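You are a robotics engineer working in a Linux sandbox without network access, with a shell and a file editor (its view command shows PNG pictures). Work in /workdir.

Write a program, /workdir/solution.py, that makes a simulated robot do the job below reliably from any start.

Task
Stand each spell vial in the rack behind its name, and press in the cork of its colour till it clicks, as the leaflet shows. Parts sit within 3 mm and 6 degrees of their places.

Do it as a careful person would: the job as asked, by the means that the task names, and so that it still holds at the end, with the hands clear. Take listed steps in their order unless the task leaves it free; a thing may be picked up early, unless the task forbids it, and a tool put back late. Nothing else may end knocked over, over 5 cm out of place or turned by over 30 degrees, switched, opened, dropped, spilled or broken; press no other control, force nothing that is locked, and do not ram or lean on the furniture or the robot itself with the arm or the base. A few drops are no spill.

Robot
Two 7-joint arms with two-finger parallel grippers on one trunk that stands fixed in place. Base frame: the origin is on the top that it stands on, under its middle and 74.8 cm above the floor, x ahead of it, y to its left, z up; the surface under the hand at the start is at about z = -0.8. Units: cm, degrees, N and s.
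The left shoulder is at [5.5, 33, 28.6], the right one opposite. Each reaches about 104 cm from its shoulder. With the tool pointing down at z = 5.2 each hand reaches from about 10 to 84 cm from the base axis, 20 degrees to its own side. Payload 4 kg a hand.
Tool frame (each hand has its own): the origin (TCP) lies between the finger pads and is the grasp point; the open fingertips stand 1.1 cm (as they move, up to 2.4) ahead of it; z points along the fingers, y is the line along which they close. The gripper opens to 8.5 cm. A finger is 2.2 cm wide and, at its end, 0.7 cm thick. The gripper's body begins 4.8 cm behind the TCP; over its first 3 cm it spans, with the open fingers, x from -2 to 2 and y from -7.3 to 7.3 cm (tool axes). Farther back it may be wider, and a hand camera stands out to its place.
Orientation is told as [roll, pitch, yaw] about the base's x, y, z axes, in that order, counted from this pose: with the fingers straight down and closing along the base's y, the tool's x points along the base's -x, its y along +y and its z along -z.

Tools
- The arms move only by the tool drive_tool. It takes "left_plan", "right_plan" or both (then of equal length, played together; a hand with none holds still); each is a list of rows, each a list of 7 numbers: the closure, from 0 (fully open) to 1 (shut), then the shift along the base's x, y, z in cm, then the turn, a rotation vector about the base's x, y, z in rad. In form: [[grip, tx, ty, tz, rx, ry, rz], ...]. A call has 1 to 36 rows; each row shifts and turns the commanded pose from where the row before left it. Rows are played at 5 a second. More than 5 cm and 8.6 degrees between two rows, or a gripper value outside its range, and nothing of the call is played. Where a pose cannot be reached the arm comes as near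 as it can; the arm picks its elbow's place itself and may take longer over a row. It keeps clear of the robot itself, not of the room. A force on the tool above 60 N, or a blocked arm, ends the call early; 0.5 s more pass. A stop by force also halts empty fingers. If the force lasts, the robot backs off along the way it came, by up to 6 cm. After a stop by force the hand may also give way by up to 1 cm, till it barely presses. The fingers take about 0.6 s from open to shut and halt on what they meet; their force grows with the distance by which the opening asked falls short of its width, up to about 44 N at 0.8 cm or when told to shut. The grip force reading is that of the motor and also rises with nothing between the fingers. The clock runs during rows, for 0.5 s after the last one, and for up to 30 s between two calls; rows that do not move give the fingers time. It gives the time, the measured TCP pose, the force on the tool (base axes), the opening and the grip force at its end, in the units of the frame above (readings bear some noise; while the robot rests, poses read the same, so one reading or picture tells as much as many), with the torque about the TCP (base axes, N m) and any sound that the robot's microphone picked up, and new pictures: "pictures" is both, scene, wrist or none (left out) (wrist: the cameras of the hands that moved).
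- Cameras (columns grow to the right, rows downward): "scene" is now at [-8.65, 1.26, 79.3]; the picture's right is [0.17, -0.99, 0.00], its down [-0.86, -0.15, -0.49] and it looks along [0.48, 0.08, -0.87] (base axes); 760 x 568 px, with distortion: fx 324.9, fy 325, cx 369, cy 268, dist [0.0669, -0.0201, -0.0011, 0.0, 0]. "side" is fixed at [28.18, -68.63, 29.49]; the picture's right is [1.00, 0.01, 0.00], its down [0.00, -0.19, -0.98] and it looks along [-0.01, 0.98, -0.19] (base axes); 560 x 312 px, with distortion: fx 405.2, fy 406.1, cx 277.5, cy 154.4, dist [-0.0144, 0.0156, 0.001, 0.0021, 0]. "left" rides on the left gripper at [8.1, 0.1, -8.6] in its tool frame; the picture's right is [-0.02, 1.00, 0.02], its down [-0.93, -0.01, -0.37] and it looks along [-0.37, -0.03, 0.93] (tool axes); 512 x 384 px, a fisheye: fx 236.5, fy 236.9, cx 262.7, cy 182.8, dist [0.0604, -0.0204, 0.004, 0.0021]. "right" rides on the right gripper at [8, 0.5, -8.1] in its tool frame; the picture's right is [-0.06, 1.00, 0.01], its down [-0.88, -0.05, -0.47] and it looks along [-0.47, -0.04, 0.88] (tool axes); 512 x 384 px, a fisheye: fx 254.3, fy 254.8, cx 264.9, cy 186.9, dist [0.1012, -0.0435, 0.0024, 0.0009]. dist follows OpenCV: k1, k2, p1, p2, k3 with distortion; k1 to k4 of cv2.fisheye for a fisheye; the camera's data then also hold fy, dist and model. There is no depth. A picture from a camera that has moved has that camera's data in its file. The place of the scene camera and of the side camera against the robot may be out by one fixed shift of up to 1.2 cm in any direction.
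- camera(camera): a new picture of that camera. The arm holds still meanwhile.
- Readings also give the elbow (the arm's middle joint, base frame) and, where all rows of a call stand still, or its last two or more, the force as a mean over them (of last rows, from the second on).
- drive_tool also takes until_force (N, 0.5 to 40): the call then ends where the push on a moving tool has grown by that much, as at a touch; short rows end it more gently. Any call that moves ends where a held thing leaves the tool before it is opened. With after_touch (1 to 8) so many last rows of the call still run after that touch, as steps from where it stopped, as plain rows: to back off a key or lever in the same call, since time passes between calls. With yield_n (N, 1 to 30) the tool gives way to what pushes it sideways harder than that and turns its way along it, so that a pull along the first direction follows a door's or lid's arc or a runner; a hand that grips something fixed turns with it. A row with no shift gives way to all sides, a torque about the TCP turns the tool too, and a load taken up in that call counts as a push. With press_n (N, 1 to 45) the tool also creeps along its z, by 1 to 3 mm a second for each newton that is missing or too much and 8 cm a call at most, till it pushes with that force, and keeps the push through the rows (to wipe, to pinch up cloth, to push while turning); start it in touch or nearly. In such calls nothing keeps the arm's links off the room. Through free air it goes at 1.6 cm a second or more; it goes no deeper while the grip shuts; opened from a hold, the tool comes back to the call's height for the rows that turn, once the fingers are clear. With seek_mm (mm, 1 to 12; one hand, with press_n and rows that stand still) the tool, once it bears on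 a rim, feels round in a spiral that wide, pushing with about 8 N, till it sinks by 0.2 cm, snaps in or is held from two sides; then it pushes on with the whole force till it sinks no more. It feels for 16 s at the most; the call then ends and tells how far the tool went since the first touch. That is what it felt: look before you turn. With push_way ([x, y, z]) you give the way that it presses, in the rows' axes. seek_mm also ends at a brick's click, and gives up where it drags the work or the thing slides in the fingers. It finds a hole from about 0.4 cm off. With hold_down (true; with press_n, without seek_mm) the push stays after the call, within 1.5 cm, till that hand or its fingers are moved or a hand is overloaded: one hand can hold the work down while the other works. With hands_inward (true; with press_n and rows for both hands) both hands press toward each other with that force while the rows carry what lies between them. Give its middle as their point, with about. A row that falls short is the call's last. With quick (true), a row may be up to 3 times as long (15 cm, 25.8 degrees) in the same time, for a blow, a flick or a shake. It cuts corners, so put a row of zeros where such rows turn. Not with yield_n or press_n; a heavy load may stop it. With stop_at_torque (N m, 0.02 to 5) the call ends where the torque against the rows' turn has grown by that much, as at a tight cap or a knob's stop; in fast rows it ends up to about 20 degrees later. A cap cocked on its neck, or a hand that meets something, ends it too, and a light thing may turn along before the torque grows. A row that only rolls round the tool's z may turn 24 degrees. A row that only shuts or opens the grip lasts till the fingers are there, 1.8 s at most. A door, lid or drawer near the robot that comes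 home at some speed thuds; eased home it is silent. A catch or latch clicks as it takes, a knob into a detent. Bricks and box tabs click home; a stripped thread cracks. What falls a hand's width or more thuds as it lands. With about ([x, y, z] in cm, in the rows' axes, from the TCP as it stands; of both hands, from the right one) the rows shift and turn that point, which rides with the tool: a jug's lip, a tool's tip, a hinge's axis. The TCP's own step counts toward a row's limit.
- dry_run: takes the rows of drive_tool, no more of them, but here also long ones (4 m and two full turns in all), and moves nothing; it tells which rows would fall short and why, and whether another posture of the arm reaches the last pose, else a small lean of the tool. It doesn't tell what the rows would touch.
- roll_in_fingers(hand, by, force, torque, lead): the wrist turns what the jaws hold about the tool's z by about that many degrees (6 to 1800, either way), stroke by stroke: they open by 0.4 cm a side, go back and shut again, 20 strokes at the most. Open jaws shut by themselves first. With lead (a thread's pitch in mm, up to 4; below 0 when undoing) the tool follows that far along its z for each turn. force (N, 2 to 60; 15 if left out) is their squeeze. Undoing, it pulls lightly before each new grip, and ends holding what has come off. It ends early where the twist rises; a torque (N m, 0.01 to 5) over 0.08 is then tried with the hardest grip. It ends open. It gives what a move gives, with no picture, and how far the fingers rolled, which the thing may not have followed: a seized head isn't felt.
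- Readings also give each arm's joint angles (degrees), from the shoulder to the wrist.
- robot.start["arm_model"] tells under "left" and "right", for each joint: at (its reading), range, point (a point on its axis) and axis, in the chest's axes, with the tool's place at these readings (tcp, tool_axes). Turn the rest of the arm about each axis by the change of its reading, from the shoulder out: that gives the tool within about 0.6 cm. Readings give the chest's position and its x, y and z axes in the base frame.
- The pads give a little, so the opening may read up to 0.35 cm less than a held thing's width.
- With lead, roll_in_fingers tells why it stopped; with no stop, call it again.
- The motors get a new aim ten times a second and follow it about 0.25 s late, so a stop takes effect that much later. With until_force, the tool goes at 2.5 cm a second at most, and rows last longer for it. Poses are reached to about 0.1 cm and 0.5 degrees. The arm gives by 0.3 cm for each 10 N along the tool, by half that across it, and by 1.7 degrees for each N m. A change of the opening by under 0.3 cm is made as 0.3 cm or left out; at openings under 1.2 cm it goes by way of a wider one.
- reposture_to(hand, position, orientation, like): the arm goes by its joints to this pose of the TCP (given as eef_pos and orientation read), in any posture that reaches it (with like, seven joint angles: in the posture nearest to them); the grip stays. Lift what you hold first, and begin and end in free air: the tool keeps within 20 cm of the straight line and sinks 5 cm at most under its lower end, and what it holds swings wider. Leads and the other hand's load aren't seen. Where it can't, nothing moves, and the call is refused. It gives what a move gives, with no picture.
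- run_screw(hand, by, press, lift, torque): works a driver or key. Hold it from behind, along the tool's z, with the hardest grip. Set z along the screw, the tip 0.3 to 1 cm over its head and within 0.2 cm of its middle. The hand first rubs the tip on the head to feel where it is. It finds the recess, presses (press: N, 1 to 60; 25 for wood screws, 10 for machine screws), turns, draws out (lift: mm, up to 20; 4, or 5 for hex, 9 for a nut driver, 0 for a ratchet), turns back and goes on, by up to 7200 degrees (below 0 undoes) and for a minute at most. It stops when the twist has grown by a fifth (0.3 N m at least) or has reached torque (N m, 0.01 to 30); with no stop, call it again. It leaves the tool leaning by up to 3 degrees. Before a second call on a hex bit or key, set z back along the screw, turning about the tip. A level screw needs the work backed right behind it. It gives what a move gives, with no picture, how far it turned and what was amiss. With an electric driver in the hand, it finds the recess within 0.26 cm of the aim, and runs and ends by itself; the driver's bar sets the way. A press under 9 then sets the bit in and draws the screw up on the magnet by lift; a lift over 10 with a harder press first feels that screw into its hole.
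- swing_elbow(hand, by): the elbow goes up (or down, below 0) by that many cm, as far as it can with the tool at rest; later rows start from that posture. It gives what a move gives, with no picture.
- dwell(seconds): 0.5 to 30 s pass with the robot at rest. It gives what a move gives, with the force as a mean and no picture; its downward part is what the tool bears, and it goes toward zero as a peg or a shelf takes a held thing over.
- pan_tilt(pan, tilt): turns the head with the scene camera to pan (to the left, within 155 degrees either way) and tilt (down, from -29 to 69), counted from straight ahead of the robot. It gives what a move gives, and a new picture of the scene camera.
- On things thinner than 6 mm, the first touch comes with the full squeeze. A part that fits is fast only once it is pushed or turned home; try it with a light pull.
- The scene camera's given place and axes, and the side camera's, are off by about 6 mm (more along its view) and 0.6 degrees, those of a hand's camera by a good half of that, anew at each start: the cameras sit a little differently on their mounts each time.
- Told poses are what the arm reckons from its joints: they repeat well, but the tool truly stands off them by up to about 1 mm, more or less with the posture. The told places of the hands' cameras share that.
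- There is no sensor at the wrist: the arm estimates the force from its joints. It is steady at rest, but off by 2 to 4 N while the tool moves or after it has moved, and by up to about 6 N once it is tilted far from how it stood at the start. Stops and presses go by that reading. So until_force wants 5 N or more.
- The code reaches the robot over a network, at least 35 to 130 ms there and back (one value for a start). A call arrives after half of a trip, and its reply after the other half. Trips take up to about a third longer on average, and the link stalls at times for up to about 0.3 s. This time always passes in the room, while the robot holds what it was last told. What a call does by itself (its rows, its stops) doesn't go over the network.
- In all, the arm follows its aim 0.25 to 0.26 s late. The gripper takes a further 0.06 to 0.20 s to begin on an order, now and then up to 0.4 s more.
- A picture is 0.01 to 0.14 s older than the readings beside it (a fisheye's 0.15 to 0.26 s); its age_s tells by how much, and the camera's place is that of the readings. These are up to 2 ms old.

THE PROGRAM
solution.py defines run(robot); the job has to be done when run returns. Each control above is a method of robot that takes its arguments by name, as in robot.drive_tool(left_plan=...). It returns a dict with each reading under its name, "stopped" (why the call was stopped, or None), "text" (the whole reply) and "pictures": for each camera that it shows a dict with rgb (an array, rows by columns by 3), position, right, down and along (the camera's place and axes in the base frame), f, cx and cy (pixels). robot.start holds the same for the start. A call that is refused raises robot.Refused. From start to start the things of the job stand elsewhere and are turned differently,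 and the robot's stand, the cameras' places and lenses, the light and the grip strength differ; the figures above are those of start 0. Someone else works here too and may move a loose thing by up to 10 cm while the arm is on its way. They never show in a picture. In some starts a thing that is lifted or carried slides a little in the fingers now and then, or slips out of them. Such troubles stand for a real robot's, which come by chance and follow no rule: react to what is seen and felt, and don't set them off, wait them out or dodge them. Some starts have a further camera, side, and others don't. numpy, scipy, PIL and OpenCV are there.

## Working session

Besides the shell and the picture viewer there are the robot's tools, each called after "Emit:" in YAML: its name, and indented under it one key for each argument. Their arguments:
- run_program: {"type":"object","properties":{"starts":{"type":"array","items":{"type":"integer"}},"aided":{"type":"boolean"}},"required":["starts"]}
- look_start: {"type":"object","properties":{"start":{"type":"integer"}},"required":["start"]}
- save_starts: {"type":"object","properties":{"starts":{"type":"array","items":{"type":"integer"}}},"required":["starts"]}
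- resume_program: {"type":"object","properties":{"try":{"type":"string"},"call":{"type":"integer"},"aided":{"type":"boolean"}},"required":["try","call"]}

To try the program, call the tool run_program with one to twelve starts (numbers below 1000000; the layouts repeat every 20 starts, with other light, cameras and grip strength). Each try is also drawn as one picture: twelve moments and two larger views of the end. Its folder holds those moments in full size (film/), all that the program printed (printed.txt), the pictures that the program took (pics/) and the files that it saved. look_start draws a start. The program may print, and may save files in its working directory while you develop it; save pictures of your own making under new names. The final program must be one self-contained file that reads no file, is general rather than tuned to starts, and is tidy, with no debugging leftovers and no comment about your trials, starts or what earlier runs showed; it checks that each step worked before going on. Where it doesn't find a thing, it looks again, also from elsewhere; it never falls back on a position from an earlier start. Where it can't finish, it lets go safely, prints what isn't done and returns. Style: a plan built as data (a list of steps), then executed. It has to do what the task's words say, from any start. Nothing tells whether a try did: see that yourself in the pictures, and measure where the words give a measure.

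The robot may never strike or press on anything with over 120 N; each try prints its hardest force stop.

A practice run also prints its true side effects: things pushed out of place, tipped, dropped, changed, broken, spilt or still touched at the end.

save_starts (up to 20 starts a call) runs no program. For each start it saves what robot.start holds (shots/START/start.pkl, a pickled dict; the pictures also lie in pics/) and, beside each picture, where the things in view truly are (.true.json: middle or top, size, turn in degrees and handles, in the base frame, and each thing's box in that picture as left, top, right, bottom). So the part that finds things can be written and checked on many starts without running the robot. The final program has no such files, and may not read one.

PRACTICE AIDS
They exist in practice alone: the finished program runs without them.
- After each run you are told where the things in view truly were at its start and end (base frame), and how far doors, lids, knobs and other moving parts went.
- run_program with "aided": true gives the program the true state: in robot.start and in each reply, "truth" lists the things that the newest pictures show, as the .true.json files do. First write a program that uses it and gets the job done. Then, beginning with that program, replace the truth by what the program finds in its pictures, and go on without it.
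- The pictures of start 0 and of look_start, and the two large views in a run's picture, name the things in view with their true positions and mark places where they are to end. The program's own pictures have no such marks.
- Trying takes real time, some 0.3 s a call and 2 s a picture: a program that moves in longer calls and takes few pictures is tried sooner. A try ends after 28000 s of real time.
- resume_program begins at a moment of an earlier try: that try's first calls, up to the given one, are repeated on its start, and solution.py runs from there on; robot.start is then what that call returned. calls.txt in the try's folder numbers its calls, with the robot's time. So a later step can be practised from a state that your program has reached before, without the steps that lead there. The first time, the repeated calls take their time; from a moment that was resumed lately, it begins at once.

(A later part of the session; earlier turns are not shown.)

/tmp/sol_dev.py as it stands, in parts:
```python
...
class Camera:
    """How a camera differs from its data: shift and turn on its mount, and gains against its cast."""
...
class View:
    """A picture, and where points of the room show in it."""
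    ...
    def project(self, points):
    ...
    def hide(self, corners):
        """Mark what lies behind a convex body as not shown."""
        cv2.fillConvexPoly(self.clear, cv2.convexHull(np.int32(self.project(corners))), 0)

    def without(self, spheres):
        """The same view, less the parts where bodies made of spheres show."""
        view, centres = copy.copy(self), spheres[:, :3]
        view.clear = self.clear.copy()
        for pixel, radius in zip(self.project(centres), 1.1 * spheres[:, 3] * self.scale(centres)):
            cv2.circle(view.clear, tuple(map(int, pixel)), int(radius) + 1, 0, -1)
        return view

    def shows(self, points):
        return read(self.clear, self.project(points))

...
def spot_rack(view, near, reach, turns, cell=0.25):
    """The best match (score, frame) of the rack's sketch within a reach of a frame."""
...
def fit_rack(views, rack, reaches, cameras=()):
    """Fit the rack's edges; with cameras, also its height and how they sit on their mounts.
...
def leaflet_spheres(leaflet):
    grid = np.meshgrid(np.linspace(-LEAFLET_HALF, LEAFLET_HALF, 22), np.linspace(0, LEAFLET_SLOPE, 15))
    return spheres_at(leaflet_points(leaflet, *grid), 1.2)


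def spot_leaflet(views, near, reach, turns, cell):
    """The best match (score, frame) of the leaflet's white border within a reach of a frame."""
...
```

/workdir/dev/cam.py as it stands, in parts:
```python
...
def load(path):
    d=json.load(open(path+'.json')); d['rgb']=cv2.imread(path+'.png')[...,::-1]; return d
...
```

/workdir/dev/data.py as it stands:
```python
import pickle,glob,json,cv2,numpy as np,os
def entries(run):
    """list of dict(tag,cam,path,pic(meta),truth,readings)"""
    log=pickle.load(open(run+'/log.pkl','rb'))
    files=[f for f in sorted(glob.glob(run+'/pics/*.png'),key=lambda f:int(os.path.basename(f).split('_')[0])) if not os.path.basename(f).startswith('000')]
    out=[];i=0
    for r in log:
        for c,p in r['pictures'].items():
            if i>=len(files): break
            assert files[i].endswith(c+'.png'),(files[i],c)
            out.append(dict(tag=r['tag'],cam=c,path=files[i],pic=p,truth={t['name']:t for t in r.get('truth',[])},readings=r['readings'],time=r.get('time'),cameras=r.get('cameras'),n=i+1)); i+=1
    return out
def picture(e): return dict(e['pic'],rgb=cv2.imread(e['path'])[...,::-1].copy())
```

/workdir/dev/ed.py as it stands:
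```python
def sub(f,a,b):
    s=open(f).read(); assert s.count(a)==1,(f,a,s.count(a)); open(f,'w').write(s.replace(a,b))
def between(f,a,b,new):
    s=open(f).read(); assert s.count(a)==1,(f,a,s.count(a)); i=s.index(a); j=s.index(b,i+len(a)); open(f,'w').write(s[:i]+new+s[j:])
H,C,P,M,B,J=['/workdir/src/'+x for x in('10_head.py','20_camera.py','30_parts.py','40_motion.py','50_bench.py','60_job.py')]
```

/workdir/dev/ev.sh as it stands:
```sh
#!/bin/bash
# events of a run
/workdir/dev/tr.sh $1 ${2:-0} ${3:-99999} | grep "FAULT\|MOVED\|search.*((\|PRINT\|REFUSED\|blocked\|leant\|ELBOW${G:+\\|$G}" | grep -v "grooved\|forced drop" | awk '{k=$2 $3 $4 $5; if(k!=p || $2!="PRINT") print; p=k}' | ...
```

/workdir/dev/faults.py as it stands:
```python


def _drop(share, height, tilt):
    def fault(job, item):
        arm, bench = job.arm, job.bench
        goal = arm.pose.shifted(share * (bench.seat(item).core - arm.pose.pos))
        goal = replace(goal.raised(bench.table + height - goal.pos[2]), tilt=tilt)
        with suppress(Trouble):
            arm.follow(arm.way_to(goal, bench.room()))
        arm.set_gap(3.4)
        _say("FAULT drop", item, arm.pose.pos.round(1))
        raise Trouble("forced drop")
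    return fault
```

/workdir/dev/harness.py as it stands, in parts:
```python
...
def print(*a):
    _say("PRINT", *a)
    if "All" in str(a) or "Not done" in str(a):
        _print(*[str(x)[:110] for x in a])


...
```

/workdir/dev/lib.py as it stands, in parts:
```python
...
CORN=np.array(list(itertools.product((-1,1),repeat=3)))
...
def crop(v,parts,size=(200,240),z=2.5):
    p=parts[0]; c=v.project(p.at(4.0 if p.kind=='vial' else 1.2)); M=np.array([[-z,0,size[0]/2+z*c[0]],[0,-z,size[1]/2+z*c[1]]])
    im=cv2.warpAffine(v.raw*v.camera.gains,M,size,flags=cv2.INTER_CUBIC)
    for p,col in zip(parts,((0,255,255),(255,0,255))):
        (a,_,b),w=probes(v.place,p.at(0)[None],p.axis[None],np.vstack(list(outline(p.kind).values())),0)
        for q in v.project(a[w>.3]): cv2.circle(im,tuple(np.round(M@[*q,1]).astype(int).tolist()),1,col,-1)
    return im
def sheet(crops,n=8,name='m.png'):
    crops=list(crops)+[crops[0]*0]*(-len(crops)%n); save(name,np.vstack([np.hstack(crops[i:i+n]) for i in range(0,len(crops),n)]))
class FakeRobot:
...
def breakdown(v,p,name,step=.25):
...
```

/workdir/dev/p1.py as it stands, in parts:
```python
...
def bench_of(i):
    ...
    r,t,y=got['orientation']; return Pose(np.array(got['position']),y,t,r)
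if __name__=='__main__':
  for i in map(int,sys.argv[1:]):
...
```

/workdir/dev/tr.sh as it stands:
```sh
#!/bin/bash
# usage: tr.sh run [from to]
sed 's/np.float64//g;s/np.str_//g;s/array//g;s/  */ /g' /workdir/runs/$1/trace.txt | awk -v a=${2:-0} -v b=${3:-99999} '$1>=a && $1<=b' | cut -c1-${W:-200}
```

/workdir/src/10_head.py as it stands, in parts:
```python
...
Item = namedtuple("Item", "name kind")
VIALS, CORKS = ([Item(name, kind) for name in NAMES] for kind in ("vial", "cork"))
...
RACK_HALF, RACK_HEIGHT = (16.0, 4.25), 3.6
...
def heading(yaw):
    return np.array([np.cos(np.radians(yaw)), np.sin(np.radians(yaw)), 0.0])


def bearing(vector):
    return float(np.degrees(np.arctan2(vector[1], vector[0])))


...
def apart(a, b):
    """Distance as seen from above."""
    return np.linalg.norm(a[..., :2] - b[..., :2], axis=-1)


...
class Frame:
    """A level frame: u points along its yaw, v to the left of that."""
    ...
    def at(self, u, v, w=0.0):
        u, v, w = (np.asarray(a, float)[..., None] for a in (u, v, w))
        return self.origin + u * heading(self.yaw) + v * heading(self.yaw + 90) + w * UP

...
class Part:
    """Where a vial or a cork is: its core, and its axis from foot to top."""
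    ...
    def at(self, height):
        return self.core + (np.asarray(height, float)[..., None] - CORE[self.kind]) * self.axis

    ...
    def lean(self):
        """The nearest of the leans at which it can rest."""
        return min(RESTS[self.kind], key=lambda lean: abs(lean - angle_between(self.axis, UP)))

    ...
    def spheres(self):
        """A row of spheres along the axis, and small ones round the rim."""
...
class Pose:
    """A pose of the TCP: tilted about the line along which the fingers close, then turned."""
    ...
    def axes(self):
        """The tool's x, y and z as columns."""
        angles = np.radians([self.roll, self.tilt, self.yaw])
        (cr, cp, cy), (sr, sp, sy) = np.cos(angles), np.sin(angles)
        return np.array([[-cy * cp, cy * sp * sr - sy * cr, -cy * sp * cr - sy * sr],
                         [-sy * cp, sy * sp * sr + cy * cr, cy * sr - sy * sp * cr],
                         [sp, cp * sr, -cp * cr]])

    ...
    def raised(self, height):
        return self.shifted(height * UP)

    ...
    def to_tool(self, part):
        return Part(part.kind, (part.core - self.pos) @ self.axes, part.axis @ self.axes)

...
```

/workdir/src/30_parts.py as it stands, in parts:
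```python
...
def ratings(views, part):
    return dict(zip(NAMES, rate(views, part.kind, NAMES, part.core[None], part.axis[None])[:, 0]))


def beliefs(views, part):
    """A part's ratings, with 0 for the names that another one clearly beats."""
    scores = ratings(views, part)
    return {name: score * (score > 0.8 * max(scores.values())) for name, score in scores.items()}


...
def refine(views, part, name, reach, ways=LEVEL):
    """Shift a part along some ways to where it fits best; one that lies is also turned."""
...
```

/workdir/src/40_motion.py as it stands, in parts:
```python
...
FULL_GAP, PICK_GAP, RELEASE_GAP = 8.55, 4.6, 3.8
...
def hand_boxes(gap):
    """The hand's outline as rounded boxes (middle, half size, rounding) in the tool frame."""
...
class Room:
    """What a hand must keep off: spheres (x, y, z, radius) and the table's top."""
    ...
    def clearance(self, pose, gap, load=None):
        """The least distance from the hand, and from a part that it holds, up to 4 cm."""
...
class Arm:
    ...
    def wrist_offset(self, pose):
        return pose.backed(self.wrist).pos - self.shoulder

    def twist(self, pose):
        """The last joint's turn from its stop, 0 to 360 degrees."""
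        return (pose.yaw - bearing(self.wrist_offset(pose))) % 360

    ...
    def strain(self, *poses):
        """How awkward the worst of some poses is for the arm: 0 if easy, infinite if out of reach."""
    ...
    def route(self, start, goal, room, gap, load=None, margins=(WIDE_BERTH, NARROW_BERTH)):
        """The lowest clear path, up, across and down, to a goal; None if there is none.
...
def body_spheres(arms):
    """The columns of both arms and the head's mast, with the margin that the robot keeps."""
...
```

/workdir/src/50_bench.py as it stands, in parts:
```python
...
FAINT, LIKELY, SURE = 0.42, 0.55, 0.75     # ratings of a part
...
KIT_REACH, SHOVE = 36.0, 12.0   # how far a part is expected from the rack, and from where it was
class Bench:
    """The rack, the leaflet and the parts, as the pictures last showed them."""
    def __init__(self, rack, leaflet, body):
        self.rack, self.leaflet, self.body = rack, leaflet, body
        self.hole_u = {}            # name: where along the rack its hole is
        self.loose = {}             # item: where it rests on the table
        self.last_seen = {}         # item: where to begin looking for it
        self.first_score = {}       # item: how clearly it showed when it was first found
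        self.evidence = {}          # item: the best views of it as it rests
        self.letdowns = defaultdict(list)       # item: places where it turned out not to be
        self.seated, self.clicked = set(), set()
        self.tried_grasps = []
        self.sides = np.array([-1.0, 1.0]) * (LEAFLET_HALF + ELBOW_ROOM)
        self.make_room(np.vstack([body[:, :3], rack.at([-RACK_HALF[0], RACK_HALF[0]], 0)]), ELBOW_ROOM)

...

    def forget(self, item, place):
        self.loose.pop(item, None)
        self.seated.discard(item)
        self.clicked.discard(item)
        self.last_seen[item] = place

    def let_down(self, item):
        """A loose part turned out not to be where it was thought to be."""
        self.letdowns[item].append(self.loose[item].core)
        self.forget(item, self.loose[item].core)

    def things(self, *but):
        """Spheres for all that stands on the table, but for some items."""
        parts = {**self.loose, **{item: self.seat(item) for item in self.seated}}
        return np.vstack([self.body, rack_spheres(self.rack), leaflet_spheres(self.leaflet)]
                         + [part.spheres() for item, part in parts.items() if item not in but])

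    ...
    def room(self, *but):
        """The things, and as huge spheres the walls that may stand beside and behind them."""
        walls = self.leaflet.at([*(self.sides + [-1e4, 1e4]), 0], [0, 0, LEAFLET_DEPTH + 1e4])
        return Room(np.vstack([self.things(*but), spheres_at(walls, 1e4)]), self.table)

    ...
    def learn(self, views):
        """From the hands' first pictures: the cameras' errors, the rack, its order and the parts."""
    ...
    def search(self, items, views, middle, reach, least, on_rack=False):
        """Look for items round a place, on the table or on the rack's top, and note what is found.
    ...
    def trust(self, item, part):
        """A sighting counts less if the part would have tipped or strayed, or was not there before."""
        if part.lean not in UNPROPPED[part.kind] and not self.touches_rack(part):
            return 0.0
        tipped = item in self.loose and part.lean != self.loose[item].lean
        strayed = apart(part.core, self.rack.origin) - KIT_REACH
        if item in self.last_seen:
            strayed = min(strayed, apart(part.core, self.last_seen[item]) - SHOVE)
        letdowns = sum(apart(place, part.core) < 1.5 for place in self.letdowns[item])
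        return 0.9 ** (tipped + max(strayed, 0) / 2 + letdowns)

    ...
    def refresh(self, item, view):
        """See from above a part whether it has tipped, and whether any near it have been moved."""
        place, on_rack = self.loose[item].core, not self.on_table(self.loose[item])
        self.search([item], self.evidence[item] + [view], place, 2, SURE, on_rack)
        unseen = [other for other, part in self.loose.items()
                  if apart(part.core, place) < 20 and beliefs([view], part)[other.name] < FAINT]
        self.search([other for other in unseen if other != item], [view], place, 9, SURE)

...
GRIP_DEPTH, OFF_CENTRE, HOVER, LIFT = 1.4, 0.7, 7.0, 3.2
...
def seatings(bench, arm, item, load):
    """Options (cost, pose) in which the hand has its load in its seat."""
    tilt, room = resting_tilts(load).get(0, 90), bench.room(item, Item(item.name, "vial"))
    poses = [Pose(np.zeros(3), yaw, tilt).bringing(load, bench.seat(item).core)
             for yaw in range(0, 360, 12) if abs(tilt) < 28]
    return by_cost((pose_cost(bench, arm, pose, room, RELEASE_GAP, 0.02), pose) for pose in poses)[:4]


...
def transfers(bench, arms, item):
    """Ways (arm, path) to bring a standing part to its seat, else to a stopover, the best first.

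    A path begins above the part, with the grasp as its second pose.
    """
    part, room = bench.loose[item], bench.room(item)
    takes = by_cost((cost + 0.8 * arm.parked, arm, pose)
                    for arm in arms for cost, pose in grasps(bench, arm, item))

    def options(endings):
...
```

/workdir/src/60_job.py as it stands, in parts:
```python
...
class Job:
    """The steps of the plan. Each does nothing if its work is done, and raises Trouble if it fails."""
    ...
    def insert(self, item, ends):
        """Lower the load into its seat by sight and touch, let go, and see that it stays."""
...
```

View /workdir/pics/m.png

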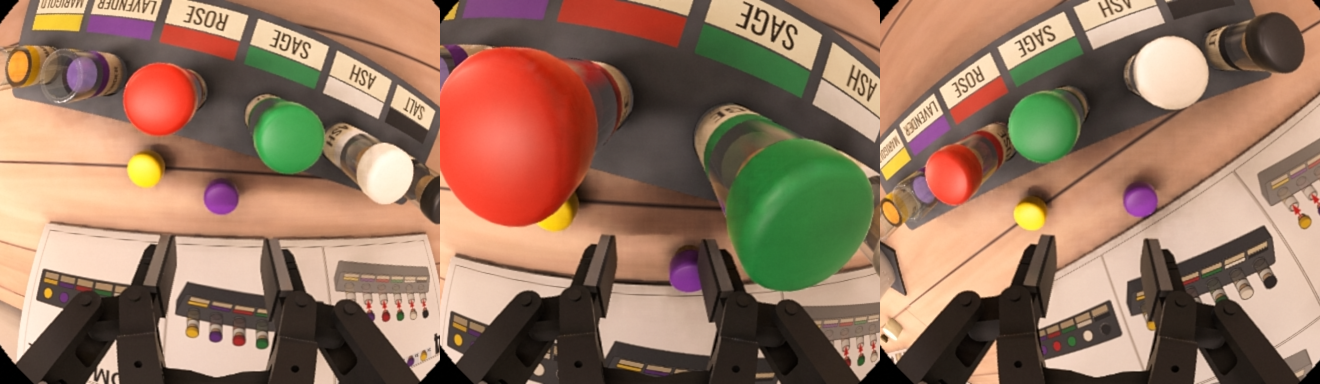

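```bash
cd /workdir && cat > /tmp/v3.py <<'E'
import sys; sys.path.insert(0,'/workdir/dev')
from lib import *
import json
run='022_start271845'
L=pickle.load(open('/workdir/runs/023_start271845/log.pkl','rb'))
e=[e for e in L if 'right' in e['pictures']][3]; r=e['readings']; ro,t,y=r['right_orientation']; P=Pose(np.array(r['right_eef_pos']),y,t,ro)
c=e['pictures']['right']; A=np.transpose([c['right'],c['down'],c['along']]); R=P.axes.T@A; T=(np.array(c['position'])-P.pos)@P.axes
print('camera in tool',T.round(2),R[:,2].round(2))
for n in (363,364,385,386):
    d=json.load(open(f'/workdir/runs/{run}/pics/{n}_right.json')); A=np.transpose([d['right'],d['down'],d['along']]); ax=A@R.T; pos=np.array(d['position'])-ax@T
    ro,t,y=Rotation.from_matrix(ax*[-1,1,-1]).as_euler('xyz',degrees=True); p=Pose(pos,y,t,ro)
    print(n,pos.round(2),round(y),round(t))
    if n in(364,386):
      for name,xy in (('green',(29.7,-4.3)),('red',(26.1,-7.7)),('white',(33.3,-.8))):
        part=Part('cork',np.r_[xy,8.15-1.2+1.75]); print('   ',name,'top in tool',((part.at(2.4)-pos)@ax).round(2),'clearance %.2f'%Room(part.spheres(),-9).clearance(p,PICK_GAP))
      lf=Frame(np.r_[np.array([47.5,-15.1])-9.5*heading(-122+90)[:2],-0.48],-122.); print('    leaflet %.2f'%Room(leaflet_spheres(lf),-9).clearance(p,PICK_GAP),'tips over table %.2f'%(Room(np.array([[0,0,99,1.]]),-.48).clearance(p,PICK_GAP)/4))
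E
python3 /tmp/v3.py
```

```text
camera in tool [ 8.55 -0.08 -8.34] [-0.42  0.02  0.91]
363 [33.83 -9.78  9.68] -32 0
364 [33.88 -9.71  4.03] -32 0
    green top in tool [ 6.36  2.46 -5.33] clearance 1.80
    red top in tool [ 7.63 -2.33 -5.4 ] clearance 1.74
    white top in tool [ 5.15  7.33 -5.27] clearance 1.80
    leaflet 3.26 tips over table 1.00
385 [36.83 -9.17  9.83] -32 0
386 [36.86 -9.29  2.66] -32 0
    green top in tool [ 8.71  0.42 -6.69] clearance 0.46
    red top in tool [ 9.95 -4.37 -6.7 ] clearance 1.07
    white top in tool [ 7.53  5.3  -6.68] clearance 1.90
    leaflet 0.61 tips over table 1.00
```

```bash
cd /workdir && cat > dev/u1.py <<'E'
# replay of an unaided run from its saved pictures
import sys; sys.path.insert(0,'/workdir/dev')
from lib import *
import json
def replay(run,twin):
    L=pickle.load(open(f'/workdir/runs/{twin}/log.pkl','rb')); mount={}
    for h in('left','right'):
        e=[e for e in L if h in e['pictures']][3]; r=e['readings']; ro,t,y=r[h+'_orientation']; P=Pose(np.array(r[h+'_eef_pos']),y,t,ro)
        c=e['pictures'][h]; mount[h]=P.axes.T@np.transpose([c['right'],c['down'],c['along']]),(np.array(c['position'])-P.pos)@P.axes
    cams={h:Camera() for h in mount}; V={}
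    for f in sorted(glob.glob(f'/workdir/runs/{run}/pics/*.json')):
        n,h=int(f.split('/')[-1][:3]),f.split('_')[-1][:-5]
        if not n: continue
        d=json.load(open(f)); d['rgb']=cv2.imread(f[:-4]+'png')[...,::-1]
        if h=='scene': scene=View(d,Camera()); continue
        v=V[n]=View(d,cams[h]); ax=np.transpose([d['right'],d['down'],d['along']])@mount[h][0].T; pos=np.array(d['position'])-ax@mount[h][1]
        m,hf,_=hand_boxes(FULL_GAP if len(V)<=10 else PICK_GAP)
        for a,b in zip(m,hf):
            if a[2]>-5: v.hide(pos+(a+CORN*b)@ax.T)
    _,rack=spot_rack(scene,Frame(np.array([35,0,RACK_HEIGHT]),-90),35,range(-180,180,3))
    _,lf=spot_leaflet([scene],Frame(rack.at(0,16,-RACK_HEIGHT),rack.yaw),16,range(-30,31,3),.7)
    b=Bench(rack,lf,body_spheres(Job(FakeRobot(0)).arms)); b.learn(list(V.values())[:10])
    return b,V
if __name__=='__main__':
  for s,name,ns in((48112,'sage',(307,312)),(618031,'rose',(395,399))):
    b,V=replay(f'022_start{s}',f'023_start{s}'); it=Item(name,'cork'); p0=b.loose[it]; pickle.dump((b,{n:V[n] for n in ns}),open(f'/tmp/b{s}.pkl','wb'))
    print(s,p0,b.first_score[it])
    for n in ns:
        vs=b.evidence[it]+[V[n]]; b.refresh(it,V[n]); p=b.loose[it]; vs=[v.without(b.things(it)) for v in vs]
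        print(' ',n,p.lean,p.core.round(2),round(bearing(p.axis)),'standing',[round(float(ratings(x,p0)[name]),2) for x in [[v] for v in vs]+[vs]],'chosen',[round(float(ratings(x,p)[name]),2) for x in [[v] for v in vs]+[vs]],[(v.place-p0.core).round().tolist() for v in vs])
        print('    ',breakdown(V[n],p0,name))
E
python3 dev/u1.py
```

```text
48112 Part(kind='cork', core=array([9.75358597, 2.39734005, 1.63661257]), axis=array([0., 0., 1.])) 0.9652750662265955
  307 0 [9.83 2.26 1.64] 0 standing [0.86, 0.83, 0.67, 0.73, 0.87] chosen [0.83, 0.78, 0.68, 0.59, 0.79] [[8.0, 8.0, 33.0], [9.0, 0.0, 32.0], [17.0, 3.0, 21.0], [0.0, -0.0, 19.0]]
     cap top w14 c0.74 l0.71 [ 90 152  99]/[108 123  72] | cap w9 c0.71 l0.34 [120 179 132]/[ 85 146  87]
  312 0 [9.63 2.2  1.64] 0 standing [0.86, 0.83, 0.67, 0.79, 0.9] chosen [0.76, 0.77, 0.5, 0.98, 0.94] [[8.0, 8.0, 33.0], [9.0, 0.0, 32.0], [17.0, 3.0, 21.0], [7.0, -3.0, 17.0]]
     cap top w14 c0.67 l0.72 [ 95 172 103]/[145 153  90] | cap w10 c0.61 l0.55 [ 95 142  83]/[149 137  81]
618031 Part(kind='cork', core=array([25.66511093, 26.21692041,  1.22418431]), axis=array([0., 0., 1.])) 0.9933841758378281
  395 0 [25.61 26.25  1.22] 0 standing [1.02, 0.97, 0.93, 0.89, 1.01] chosen [1.02, 0.96, 0.94, 0.89, 1.01] [[-3.0, -12.0, 18.0], [6.0, -11.0, 22.0], [12.0, -5.0, 30.0], [0.0, 8.0, 16.0]]
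     cap top w14 c0.75 l0.87 [188  68  72]/[159 105  86] | cap w10 c0.71 l0.87 [137  42  42]/[112  72  56]
  399 0 [25.61 26.18  1.22] 0 standing [1.02, 0.97, 0.93, 0.82, 0.99] chosen [1.02, 0.96, 0.93, 0.87, 1.0] [[-3.0, -12.0, 18.0], [6.0, -11.0, 22.0], [12.0, -5.0, 30.0], [-8.0, 1.0, 16.0]]
     cap top w14 c0.72 l0.83 [184  68  69]/[155  91  75] | cap w10 c0.56 l0.70 [167  57  58]/[134  71  58]
```

```bash
cd /workdir && cat > dev/u2.py <<'E'
from u1 import *
crops=[]
for s,name,last in((48112,'sage',307),(618031,'rose',395)):
    b,V=replay(f'022_start{s}',f'023_start{s}'); it=Item(name,'cork'); p0=b.loose[it]; ev=b.evidence[it]
    for o in VIALS: b.loose.pop(o); b.seated.add(o)
    for o in CORKS[:CORKS.index(it)]: b.loose.pop(o)
    for n in list(V)[10:]:
        if n>=last: break
        v=V[n]; bl=beliefs([v],p0)[name]
        if bl<FAINT and apart(v.place,p0.core)<30:
            b.search([it],[v],p0.core,5,SURE); p=b.loose[it]
            if p is not p0:
                print(s,n,'belief %.2f'%bl,{k:round(float(x),2) for k,x in ratings([v],p0).items() if x>.3},'->',p.lean,(p.core-p0.core).round(2),'%.2f'%ratings([v],p)[name],(v.place-p0.core).round()); crops.append(crop(v,[p0,p]))
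            b.loose[it]=p0; b.last_seen[it]=p0.core
if crops: sheet(crops,6)
E
cd dev && python3 u2.py
```

```text
618031 307 belief 0.36 {'rose': 0.36} -> 0 [-0.75 -0.15  0.  ] 0.84 [ 6.  9. 21.]
618031 308 belief 0.37 {'rose': 0.37} -> 0 [-0.81 -0.18  0.  ] 0.85 [ 6.  9. 19.]
618031 311 belief 0.38 {'rose': 0.38} -> 0 [-0.69 -0.09  0.  ] 0.83 [ 6.  9. 24.]
618031 349 belief 0.30 {} -> 0 [-0.78  0.1  -0.  ] 0.84 [ 7.  5. 21.]
618031 350 belief 0.27 {} -> 0 [-0.83  0.08  0.  ] 0.82 [ 7.  5. 19.]
618031 354 belief 0.30 {'rose': 0.3} -> 0 [-0.73  0.15 -0.  ] 0.81 [ 7.  5. 24.]
618031 375 belief 0.17 {} -> 0 [-0.82  0.38  0.  ] 0.78 [ 6.  0. 21.]
618031 376 belief 0.21 {} -> 0 [-0.84  0.37  0.  ] 0.86 [ 6.  0. 19.]
618031 379 belief 0.20 {} -> 0 [-0.76  0.37  0.  ] 0.78 [ 6.  0. 24.]
618031 381 belief 0.31 {'rose': 0.31} -> 0 [-0.75  0.03 -0.  ] 0.85 [ 2. -7. 22.]
```

View /workdir/pics/m.png

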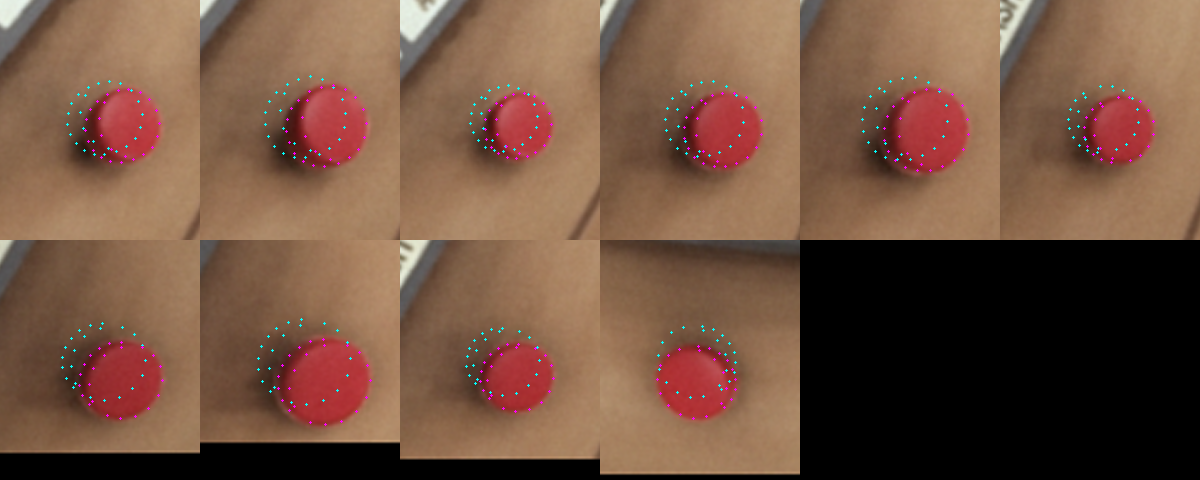

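```bash
cd /workdir && ls runs/022_start618031/pics/*.json | sed 's/.*\///;s/_\(.\).*/\1/' | tr '\n' ' '; echo; ls runs/022_start48112/pics/*.json | sed 's/.*\///;s/_\(.\).*/\1/' | tr '\n' ' '; echo; cd dev; cat > /tmp/v4.py <<'E'
import sys; sys.path.insert(0,'/workdir/dev')
from u1 import *
for s in (618031,48112):
    b,V=replay(f'022_start{s}',f'023_start{s}'); vs=list(V.values())
    print(b.rack,vs[0].camera.mount.round(2),vs[9].camera.mount.round(2))
    L=pickle.load(open(f'/workdir/runs/023_start{s}/log.pkl','rb')); print({h:c[0].round(2) for h,c in L[-1]['cameras'].items()})
    if s==618031:
        for n in (307,349,375,381,395,399): r,c=fit_rack([V[n]],b.rack,(.9,.4,.25,.15)); print(n,(r.origin-b.rack.origin).round(2),c)
E
python3 /tmp/v4.py
```

```text
000l 000r 000s 000s 007s 013r 017r 021r 024r 029r 042l 048l 055l 063l 076l 097l 098l 126l 127l 131l 142l 143l 152l 153l 157l 174l 175l 185l 186l 190l 207l 208l 217l 218l 221l 239l 240l 266l 267l 271l 277l 278l 286l 287l 290l 300r 301r 307r 308r 311r 323l 343r 344r 349r 350r 354r 356r 368r 369r 375r 376r 379r 381r 395r 399r 400r 405r 406r 410r 412r 446l 447l 468l 469l 472l 476l 486l 487l 494l 495l 498l 501l 512l 516l 
000l 000r 000s 000s 008s 013r 017r 022r 025r 032r 045l 049l 056l 063l 074l 086r 087r 092r 093r 097r 102r 103r 111r 112r 116r 120r 121r 127r 128r 132r 136r 137r 145r 146r 150r 155r 156r 163r 164r 168r 176r 178r 185r 186r 190r 194r 195r 201r 202r 205r 207r 224r 225r 253l 265r 272r 279r 280r 286r 288r 291r 293r 307r 312r 313r 321r 324r 329r 334r 338r 343r 344r 353r 356r 383l 388l 397r 400r 401r 407r 408r 411r 413r 426r 427r 432r 433r 436r 438r 447r 449r 454r 455r 458r 461r 472r 473r 480r 481r 484r 487r 498r 500r 
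Frame(origin=array([33.95284996, 16.62587639,  3.07418431]), yaw=np.float64(-95.18447846312472)) [ 0.19 -0.01  0.99 -0.32  0.04  0.12] [ 0.07  0.31 -0.31 -0.12  0.01  0.06]
{'right': array([ 0.2 , -0.02,  1.01, -0.33, -0.01,  0.17]), 'left': array([ 0.05,  0.32, -0.27, -0.07,  0.02,  0.09])}
307 [ 0.02 -0.03  0.  ] [91]
349 [ 0.02 -0.    0.  ] [75]
375 [ 0.01 -0.02  0.  ] [76]
381 [-0.02 -0.03  0.  ] [95]
395 [0.11 0.01 0.  ] [25]
399 [ 0.02 -0.03  0.  ] [55]
Frame(origin=array([28.29027248,  8.85673195,  3.48661257]), yaw=np.float64(-76.64154114469144)) [ 0.25 -0.06 -0.01 -0.24  0.17 -0.04] [-0.2  -0.28  0.46 -0.28  0.32 -0.03]
{'right': array([ 0.27, -0.1 , -0.03, -0.32,  0.14, -0.05]), 'left': array([-0.23, -0.28,  0.47, -0.27,  0.37, -0.09])}
```

```bash
cd /workdir/dev; cat > /tmp/v5.py <<'E'
import sys; sys.path.insert(0,'/workdir/dev')
from u1 import *
s=618031
b,V=replay(f'022_start{s}',f'023_start{s}')
for name in ('rose','sage'):
  p0=b.loose[Item(name,'cork')]; print(name,p0.core.round(2)); out=[]
  for n,v in V.items():
    if n>400 or not v.shows(p0.core[None])[0] or np.linalg.norm(v.place-p0.core)>32: continue
    p=refine([v],p0,name,1.2); r=ratings([v],p)[name]
    if r>.7: out.append(f'{n}:{(v.project(p0.core)-v.centre).round().astype(int).tolist()}{(p.core-p0.core)[:2].round(1).tolist()}'.replace(' ',''))
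  print(*out)
E
python3 /tmp/v5.py
```

```text
rose [25.67 26.22  1.22]
55:[97,-23][-0.0,0.0] 76:[136,-113][-0.0,0.0] 97:[-160,63][-0.4,0.3] 126:[39,-112][-0.2,-0.2] 127:[44,-118][-0.2,-0.2] 131:[34,-129][-0.2,-0.2] 152:[113,-56][-0.0,-0.3] 153:[126,-48][0.0,-0.4] 157:[107,-58][-0.0,-0.4] 174:[-181,29][-0.3,0.3] 175:[-217,75][-0.3,0.4] 185:[-103,-100][-0.1,0.3] 186:[-111,-107][-0.1,0.2] 190:[-99,-117][-0.0,0.3] 217:[136,34][0.0,-0.6] 218:[147,48][0.1,-0.6] 221:[131,31][0.1,-0.6] 239:[-242,-109][-0.1,0.3] 307:[-107,-82][-0.8,-0.1] 308:[-121,-76][-0.8,-0.2] 311:[-97,-86][-0.7,-0.1] 323:[11,-156][-0.2,-0.1] 343:[93,19][-0.0,0.1] 349:[-91,-106][-0.8,0.1] 350:[-102,-101][-0.8,0.1] 354:[-81,-108][-0.7,0.1] 356:[29,-155][-0.7,-0.2] 368:[177,23][0.0,0.6] 369:[219,73][0.6,1.1] 375:[-63,-157][-0.8,0.4] 376:[-73,-161][-0.8,0.4] 379:[-56,-154][-0.8,0.4] 381:[85,-148][-0.7,0.0] 395:[8,-6][-0.1,0.0] 399:[8,-10][-0.1,-0.2] 400:[11,56][0.2,-0.4]
sage [19.84 11.47  1.22]
13:[6,-154][-0.0,0.0] 21:[-139,-39][-0.0,-0.0] 29:[-176,-155][0.0,-0.1] 185:[-189,43][-0.0,0.5] 186:[-200,49][0.0,0.5] 190:[-184,24][-0.0,0.5] 207:[115,16][-0.4,-0.1] 208:[155,59][-0.5,-0.2] 217:[138,-134][0.1,-0.2] 218:[153,-133][0.1,-0.2] 221:[131,-132][0.1,-0.2] 266:[154,-76][0.1,-0.3] 267:[170,-73][0.1,-0.3] 271:[146,-78][0.1,-0.3] 286:[165,-27][0.1,-0.4] 287:[177,-19][0.1,-0.4] 290:[157,-31][0.1,-0.3] 300:[-69,34][-0.1,-0.5] 343:[-106,-13][-0.3,-0.6] 344:[-152,44][-0.0,-1.0] 349:[-169,1][-1.0,-0.4] 350:[-180,13][-1.0,-0.4] 368:[7,-8][-0.2,-0.0] 369:[6,57][0.4,-0.2]
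```

```bash
cd /workdir/dev; sed -i 's/^    return b,V/    [v.remount() for v in V.values()]\n    return b,V/' u1.py; python3 u1.py > /tmp/u1.txt & python3 u2.py; wait; cut -c1-230 /tmp/u1.txt
```

```text
48112 Part(kind='cork', core=array([9.75358597, 2.39734005, 1.63661257]), axis=array([0., 0., 1.])) 0.9652750662265955
  307 65 [9.85 2.37 1.34] -16 standing [0.86, 0.83, 0.67, 0.59, 0.81] chosen [0.78, 0.8, 0.49, 0.87, 0.9] [[8.0, 8.0, 33.0], [9.0, 0.0, 32.0], [17.0, 3.0, 21.0], [0.0, -0.0, 19.0]]
     cap top w14 c0.81 l0.77 [ 94 165 110]/[139 121  73] | cap w9 c0.76 l0.26 [127 186 141]/[154 137  86]
  312 65 [9.78 2.39 1.34] -29 standing [0.59, 0.83, 0.86, 0.97, 0.86] chosen [0.88, 0.81, 0.76, 0.85, 0.89] [[0.0, -0.0, 19.0], [9.0, 0.0, 32.0], [8.0, 8.0, 33.0], [7.0, -3.0, 17.0]]
     cap top w14 c0.83 l0.86 [ 85 180 108]/[156 150  89] | cap w10 c0.85 l0.92 [ 68 137  77]/[154 133  77]
618031 Part(kind='cork', core=array([25.66511093, 26.21692041,  1.22418431]), axis=array([0., 0., 1.])) 0.9933841758378281
  395 0 [25.67 26.21  1.22] 0 standing [1.02, 0.97, 0.93, 0.89, 1.0] chosen [1.02, 0.97, 0.93, 0.89, 1.01] [[-3.0, -12.0, 18.0], [6.0, -11.0, 22.0], [12.0, -5.0, 30.0], [0.0, 8.0, 15.0]]
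     cap top w14 c0.77 l0.87 [189  71  74]/[154 110  86] | cap w10 c0.78 l0.80 [124  41  38]/[110  81  61]
  399 0 [25.66 26.21  1.22] 0 standing [1.02, 0.97, 0.93, 0.91, 1.01] chosen [1.02, 0.96, 0.93, 0.91, 1.01] [[-3.0, -12.0, 18.0], [6.0, -11.0, 22.0], [12.0, -5.0, 30.0], [-7.0, 2.0, 15.0]]
     cap top w14 c0.72 l0.92 [190  64  67]/[150  99  79] | cap w10 c0.79 l0.78 [156  49  47]/[128  94  71]
```

```bash
cd /workdir && cp -r src old/src6 && cat > /tmp/e.py <<'E'
import sys; sys.path.insert(0,'/workdir/dev')
from ed import *
sub(B,'''        self.tried_grasps = []
''','''        self.tried_grasps = []
        self.upset = False          # whether anything may have fallen
''')
between(B,'    def forget(self','    def things(','''    def forget(self, item, place):
        """A part that has been handled is somewhere near a place, with any lean."""
        self.loose.pop(item, None)
        self.seated.discard(item)
        self.clicked.discard(item)
        self.last_seen[item], self.upset = place, True

    def let_down(self, item):
        """A loose part turned out not to be where it was thought to be."""
        self.last_seen[item] = self.loose.pop(item).core
        self.letdowns[item].append(self.last_seen[item])

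''')
sub(B,'''        strayed = apart(part.core, self.rack.origin) - KIT_REACH
''','''        uncaused = part.lean != 0 and not self.upset
        strayed = apart(part.core, self.rack.origin) - KIT_REACH
''')
sub(B,'0.9 ** (tipped + max','0.9 ** (int(tipped) + uncaused + max')
E
python3 /tmp/e.py; cd dev; python3 u1.py | grep -v "cap top" | cut -c1-140; cd ..; grep -n "forget(\|let_down(" src/*.py | cut -c1-120
```

```text
48112 Part(kind='cork', core=array([9.75358597, 2.39734005, 1.63661257]), axis=array([0., 0., 1.])) 0.9652750662265955
  307 0 [9.8  2.37 1.64] 0 standing [0.86, 0.83, 0.67, 0.59, 0.81] chosen [0.86, 0.78, 0.69, 0.6, 0.8] [[8.0, 8.0, 33.0], [9.0, 0.0, 32.0], 
  312 0 [9.72 2.41 1.64] 0 standing [0.86, 0.83, 0.67, 0.97, 0.97] chosen [0.85, 0.86, 0.64, 0.98, 0.99] [[8.0, 8.0, 33.0], [9.0, 0.0, 32.0]
618031 Part(kind='cork', core=array([25.66511093, 26.21692041,  1.22418431]), axis=array([0., 0., 1.])) 0.9933841758378281
  395 0 [25.67 26.21  1.22] 0 standing [1.02, 0.97, 0.93, 0.89, 1.0] chosen [1.02, 0.97, 0.93, 0.89, 1.01] [[-3.0, -12.0, 18.0], [6.0, -11.0
  399 0 [25.66 26.21  1.22] 0 standing [1.02, 0.97, 0.93, 0.91, 1.01] chosen [1.02, 0.96, 0.93, 0.91, 1.01] [[-3.0, -12.0, 18.0], [6.0, -11.
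src/50_bench.py:49:    def forget(self, item, place):
src/50_bench.py:56:    def let_down(self, item):
src/50_bench.py:191:                self.let_down(item)
src/60_job.py:75:            bench.forget(cork, top.pos)
src/60_job.py:89:                bench.forget(cork, top.pos)
src/60_job.py:191:            self.bench.forget(item, self.bench.seat(item).core)
src/60_job.py:214:            bench.let_down(item)
src/60_job.py:217:            bench.forget(item, part.core)
src/60_job.py:288:        self.let_go(PICK_GAP, lambda: bench.forget(item, part.core))
src/60_job.py:310:            self.bench.forget(item, arm.pose.pos)
```

```bash
cd /workdir && sed -i 's/int(tipped) + uncaused/tipped + uncaused/' src/50_bench.py && W=260 dev/tr.sh 023_start555512 396 412; cd dev; cat > /tmp/v6.py <<'E'
import sys; sys.path.insert(0,'/workdir/dev')
from p1 import *
job,b=bench_of(12); it=CORKS[1]
for o in VIALS+CORKS[:1]: b.loose.pop(o); b.seated.add(o)
job.arms[1].parked=True
for arm,path in itertools.islice(transfers(b,job.arms,it),4):
    g=path[1]; load=g.to_tool(b.loose[it]); print(arm.hand,g.pos.round(1),g.yaw,g.tilt,'twist %.0f'%arm.twist(g),'strain',[round(float(arm.strain(g.raised(h))),2) for h in(0,3.2,7,12)],'span %.1f'%np.linalg.norm(arm.wrist_offset(g)),'clear',[round(float(b.room(it).clearance(g.raised(h),2.6,load)),1) for h in (3.2,7,10,13)])
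    print('   ',[(round(c,1),e.yaw,round(arm.twist(e)),[bool(arm.route(g.raised(LIFT),e.raised(1.1+LIFT),b.room(it),0,load,margins=[m])) for m in(2.2,1.4,.7)]) for c,e in seatings(b,arm,it,load)])
E
python3 /tmp/v6.py
```

```text
 396.8 picked ash cork right [12. 24.8 5.8] 120 -25 gap 2.56 q [ 93. 46. 28. 100. -69. 40. -79.]
 396.8 PRINT fit: no arm has a clear way there
right [12.  24.8  2.2] 120.0 -25 twist 45 strain [0.0, 0.0, 0.0, 0.0] span 48.1 clear [2.2, 0.9, 0.5, 0.5]
    [(1.7, 96, 39, [False, False, False]), (1.9, 108, 54, [False, False, False]), (np.float64(1.9), 300, 224, [False, False, False]), (np.float64(2.1), 288, 214, [False, False, False])]
right [12.1 24.8  2.2] 128.0 -25 twist 55 strain [0.0, 0.0, 0.0, 0.0] span 49.6 clear [2.2, 1.0, 0.5, 0.5]
    [(1.7, 96, 39, [False, False, False]), (1.9, 108, 54, [False, False, False]), (np.float64(1.9), 300, 224, [False, False, False]), (np.float64(2.1), 288, 214, [False, False, False])]
right [12.1 24.9  2.2] 136.0 -25 twist 64 strain [0.0, 0.0, 0.0, 0.0] span 51.2 clear [2.1, 0.8, 0.4, 0.4]
    [(1.7, 96, 39, [False, False, False]), (1.9, 108, 54, [False, False, False]), (np.float64(1.9), 300, 224, [False, False, False]), (np.float64(2.1), 288, 214, [False, False, False])]
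right [12.2 25.   2.2] 144.0 -25 twist 72 strain [0.0, 0.0, 0.0, 0.0] span 53.0 clear [1.8, 0.6, 0.1, 0.1]
    [(1.7, 96, 39, [False, False, False]), (1.9, 108, 54, [False, False, False]), (np.float64(1.9), 300, 224, [False, False, False]), (np.float64(2.1), 288, 214, [False, False, False])]
```

```bash
cd /workdir && cat /tmp/f.py && cat src/[1-6]*.py dev/faults.py /tmp/f.py dev/harness.py > solution.py && python3 -c "import solution"
```

```text
_FAULTS={("sage","vial"): _drop(.35,14,20),("marigold","vial"): _drop(.3,13,-20),("ash","cork"): _drop(.1,9,0),("rose","cork"): _drop(.5,13,10),("lavender","cork"): _drop(.5,14,0)}
```

Emit:
run_program:
  starts: [112,116,121]
  aided: true

```text
start 112: the program ran to its end; ended at 2536 s after 1076 calls; force stops 0; side effects: none; picture: runs/024_start112/film.png
truly, at the start (base frame, cm): salt vial middle [9.3, 13.9, 3.4], turned 155.0 degrees; ash vial middle [28.3, -16.0, 3.4], turned -91.0 degrees; sage vial middle [24.5, 41.0, 3.4], turned 166.0 degrees; rose vial middle [34.9, -11.6, 3.4], turned -80.0 degrees; lavender vial middle [16.1, 31.9, 3.4], turned -88.0 degrees; marigold vial middle [44.0, -15.4, 3.4], turned -108.0 degrees; black cork middle [16.5, 7.6, 0.9], turned -59.0 degrees; white cork middle [11.7, 25.3, 0.9], turned -87.0 degrees; green cork middle [9.7, 2.4, 0.9], turned -51.0 degrees; red cork middle [10.9, 8.5, 0.9], turned -68.0 degrees; purple cork middle [36.2, 10.4, 0.9], turned -113.0 degrees; yellow cork middle [42.6, 2.5, 0.9], turned -81.0 degrees; leaflet middle [54.2, 10.2, 12.9], turned -76.0 degrees; vial rack middle [28.3, 8.9, 1.5], turned -77.0 degrees; votive candle middle [49.4, -38.8, 1.4], turned -25.0 degrees; candle cup middle [37.9, -39.9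, 0.9], turned -88.0 degrees
truly, at the end (base frame, cm): salt vial middle [27.0, 21.4, 4.4], turned 152.0 degrees; ash vial middle [28.1, 16.5, 4.4], turned -119.0 degrees; sage vial middle [19.1, 31.1, 0.9], turned 129.0 degrees; rose vial middle [30.4, 6.8, 4.4], turned -84.0 degrees; lavender vial middle [31.6, 1.9, 4.4], turned -159.0 degrees; marigold vial middle [32.7, -3.0, 4.4], turned -144.0 degrees; black cork middle [27.0, 21.4, 8.3], turned -47.0 degrees; white cork middle [28.1, 16.5, 8.3], turned 86.0 degrees; green cork middle [9.7, 2.4, 0.9], turned -51.0 degrees; red cork middle [30.4, 6.8, 8.3], turned -73.0 degrees; purple cork middle [31.6, 1.9, 8.3], turned -119.0 degrees; yellow cork middle [32.7, -3.0, 8.3], turned -48.0 degrees
Not done: the sage vial is not in its place; the green cork is not in its place; the green cork has not clicke

start 116: the program ran to its end; ended at 1727 s after 822 calls; force stops 0; side effects: none; picture: runs/024_start116/film.png
truly, at the start (base frame, cm): salt vial middle [31.8, 27.7, 3.7], turned -87.0 degrees; ash vial middle [40.8, -27.5, 3.7], turned 161.0 degrees; sage vial middle [28.1, 23.8, 3.7], turned -76.0 degrees; rose vial middle [28.1, -18.3, 3.7], turned -124.0 degrees; lavender vial middle [44.1, 18.6, 3.7], turned -49.0 degrees; marigold vial middle [39.7, -15.9, 3.7], turned -86.0 degrees; black cork middle [18.0, -3.2, 1.1], turned -51.0 degrees; white cork middle [19.1, 20.5, 1.1], turned -79.0 degrees; green cork middle [21.4, 2.7, 1.1], turned -93.0 degrees; red cork middle [24.5, 8.9, 1.1], turned -101.0 degrees; purple cork middle [44.2, -3.7, 1.1], turned 173.0 degrees; yellow cork middle [43.5, -10.0, 1.1], turned -13.0 degrees; leaflet middle [58.3, 0.7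, 13.2], turned -97.0 degrees; vial rack middle [32.4, 2.3, 1.7], turned -96.0 degrees
truly, at the end (base frame, cm): salt vial middle [35.3, 14.5, 4.7], turned -96.0 degrees; ash vial middle [32.7, -10.3, 4.7], turned -169.0 degrees; sage vial middle [34.3, 4.6, 4.7], turned 22.0 degrees; rose vial middle [33.7, -0.4, 4.7], turned -117.0 degrees; lavender vial middle [33.3, -5.3, 4.7], turned -6.0 degrees; marigold vial middle [34.8, 9.5, 4.7], turned -23.0 degrees; black cork middle [35.3, 14.5, 8.6], turned -31.0 degrees; white cork middle [32.7, -10.3, 8.6], turned 18.0 degrees; green cork middle [34.3, 4.6, 8.6], turned -147.0 degrees; red cork middle [33.7, -0.4, 8.6], turned 157.0 degrees; purple cork middle [33.3, -5.3, 8.6], turned -8.0 degrees; yellow cork middle [34.8, 9.5, 8.6], turned 12.0 degrees
All vials stand corked in the rack.

start 121: the program ran to its end; ended at 1886 s after 710 calls; force stops 0; side effects: none; picture: runs/024_start121/film.png
truly, at the start (base frame, cm): salt vial middle [30.3, 30.3, 3.6], turned -83.0 degrees; ash vial middle [39.5, -22.1, 3.6], turned -73.0 degrees; sage vial middle [34.5, 27.9, 3.6], turned 98.0 degrees; rose vial middle [23.6, -22.3, 3.6], turned -66.0 degrees; lavender vial middle [38.2, 34.3, 3.6], turned -100.0 degrees; marigold vial middle [50.3, -17.0, 3.6], turned -85.0 degrees; black cork middle [17.7, 4.4, 1.0], turned -105.0 degrees; white cork middle [20.9, 20.0, 1.0], turned -124.0 degrees; green cork middle [23.4, -0.1, 1.0], turned -93.0 degrees; red cork middle [22.1, 11.7, 1.0], turned -77.0 degrees; purple cork middle [47.0, 10.5, 1.0], turned -25.0 degrees; yellow cork middle [47.2, -9.1, 1.0], turned -101.0 degrees; vial rack middle [35.2, 7.4, 1.6], turned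 -93.0 degrees; leaflet middle [61.8, 6.6, 13.1], turned -93.0 degrees
truly, at the end (base frame, cm): salt vial middle [37.5, 19.8, 4.6], turned -82.0 degrees; ash vial middle [37.3, 14.8, 4.6], turned -118.0 degrees; sage vial middle [37.0, 9.8, 4.6], turned -125.0 degrees; rose vial middle [36.7, 4.8, 4.6], turned -5.0 degrees; lavender vial middle [36.4, -0.2, 4.6], turned -140.0 degrees; marigold vial middle [50.8, -12.6, 3.5], turned -89.0 degrees; black cork middle [37.5, 19.8, 8.4], turned -121.0 degrees; white cork middle [37.3, 14.8, 8.4], turned -151.0 degrees; green cork middle [37.0, 9.8, 8.4], turned -160.0 degrees; red cork middle [36.7, 4.8, 8.4], turned 9.0 degrees; purple cork middle [36.4, -0.2, 8.4], turned 28.0 degrees; yellow cork middle [47.2, -9.1, 1.0], turned -101.0 degrees
Not done: the marigold vial is not in its place; the yellow cork is not in its place; the yellow cork has not
```

```bash
cd /workdir && cat src/[1-6]*.py > solution.py; for s in 112 116 121; do echo == $s; C=110 dev/ev.sh 024_start$s | grep -v "search\|MOVED"; done
```

```text
== 112
 228.0 FAULT drop sage vial [26.4 30.2 13.9]
 557.7 PRINT fit: no arm has a clear way there
 680.9 FAULT drop marigold vial [ 40.7 -11.6 12.8]
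1285.4 FAULT drop ash cork [13.6 24. 8.8]
1404.0 FAULT drop rose cork [20.7 7.6 12.8]
1746.5 PRINT fit: the red cork is not where it was
1824.3 FAULT drop lavender cork [34. 6.2 13.9]
2246.4 drive_tool f.pick [the left upper arm leant on something, up to 59 N, hardest press of base, trunk or a
2246.4 PRINT fit: the left arm was stopped in row 11 left hand: the arm was blocked upper arm on something out
2247.4 drive_tool recover [the left upper arm leant on something, up to 9 N, hardest press of base, trunk or a
2248.4 drive_tool recover [the left upper arm leant on something, up to 48 N, hardest press of base, trunk or 
2250.1 swing_elbow f.pick.approach.use [the left upper arm leant on something, up to 12 N, hardest press of ba
2273.1 PRINT fit: the sage vial is not where it was
2352.8 drive_tool f.pick [the left upper arm leant on something, up to 56 N, hardest press of base, trunk or a
2352.8 PRINT fit: the left arm was stopped in row 3 left hand: the arm was blocked upper arm on something outs
2353.9 drive_tool recover [the left upper arm leant on something, up to 12 N, hardest press of base, trunk or 
2354.9 drive_tool recover [the left upper arm leant on something, up to 40 N, hardest press of base, trunk or 
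2383.6 PRINT fit: the sage vial is not where it was
2477.8 drive_tool f.pick [the left upper arm leant on something, up to 62 N, hardest press of base, trunk or a
2477.8 PRINT fit: the left arm was stopped in row 11 left hand: the arm was blocked upper arm on something out
2478.9 drive_tool recover [the left upper arm leant on something, up to 11 N, hardest press of base, trunk or 
2479.9 drive_tool recover [the left upper arm leant on something, up to 44 N, hardest press of base, trunk or 
2503.9 PRINT fit: the sage vial is not where it was
2536.4 PRINT Not done: the sage vial is not in its place; the green cork is not in its place; the green cork h
2536.4 ELBOW most outward 19.5
== 116
 223.2 FAULT drop sage vial [30.2 17.1 14. ]
 261.8 PRINT fit: no arm has a clear way there
 349.2 FAULT drop marigold vial [38.2 -8.3 12.9]
 599.6 FAULT drop ash cork [20.4 18. 9. ]
 860.9 FAULT drop rose cork [29.1 4.3 13. ]
1121.5 FAULT drop lavender cork [38.7 -4.4 13.9]
1219.8 PRINT fit: the purple cork does not lie as it seemed to
1726.5 PRINT All vials stand corked in the rack.
1726.5 ELBOW most outward 9.6
== 121
 212.2 FAULT drop sage vial [35.4 21.6 13.7]
 487.2 FAULT drop marigold vial [ 46.1 -13.4 12.7]
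 794.6 PRINT fit: the marigold vial is not to be found
 879.1 FAULT drop ash cork [22.6 19.4 8.7]
1023.6 FAULT drop rose cork [29.4 8.3 12.7]
1187.0 FAULT drop lavender cork [41.8 5.2 13.7]
1841.5 PRINT fit: the marigold vial is not to be found
1886.3 PRINT Not done: the marigold vial is not in its place; the yellow cork is not in its place; the yellow 
1886.3 ELBOW most outward 13.2
```

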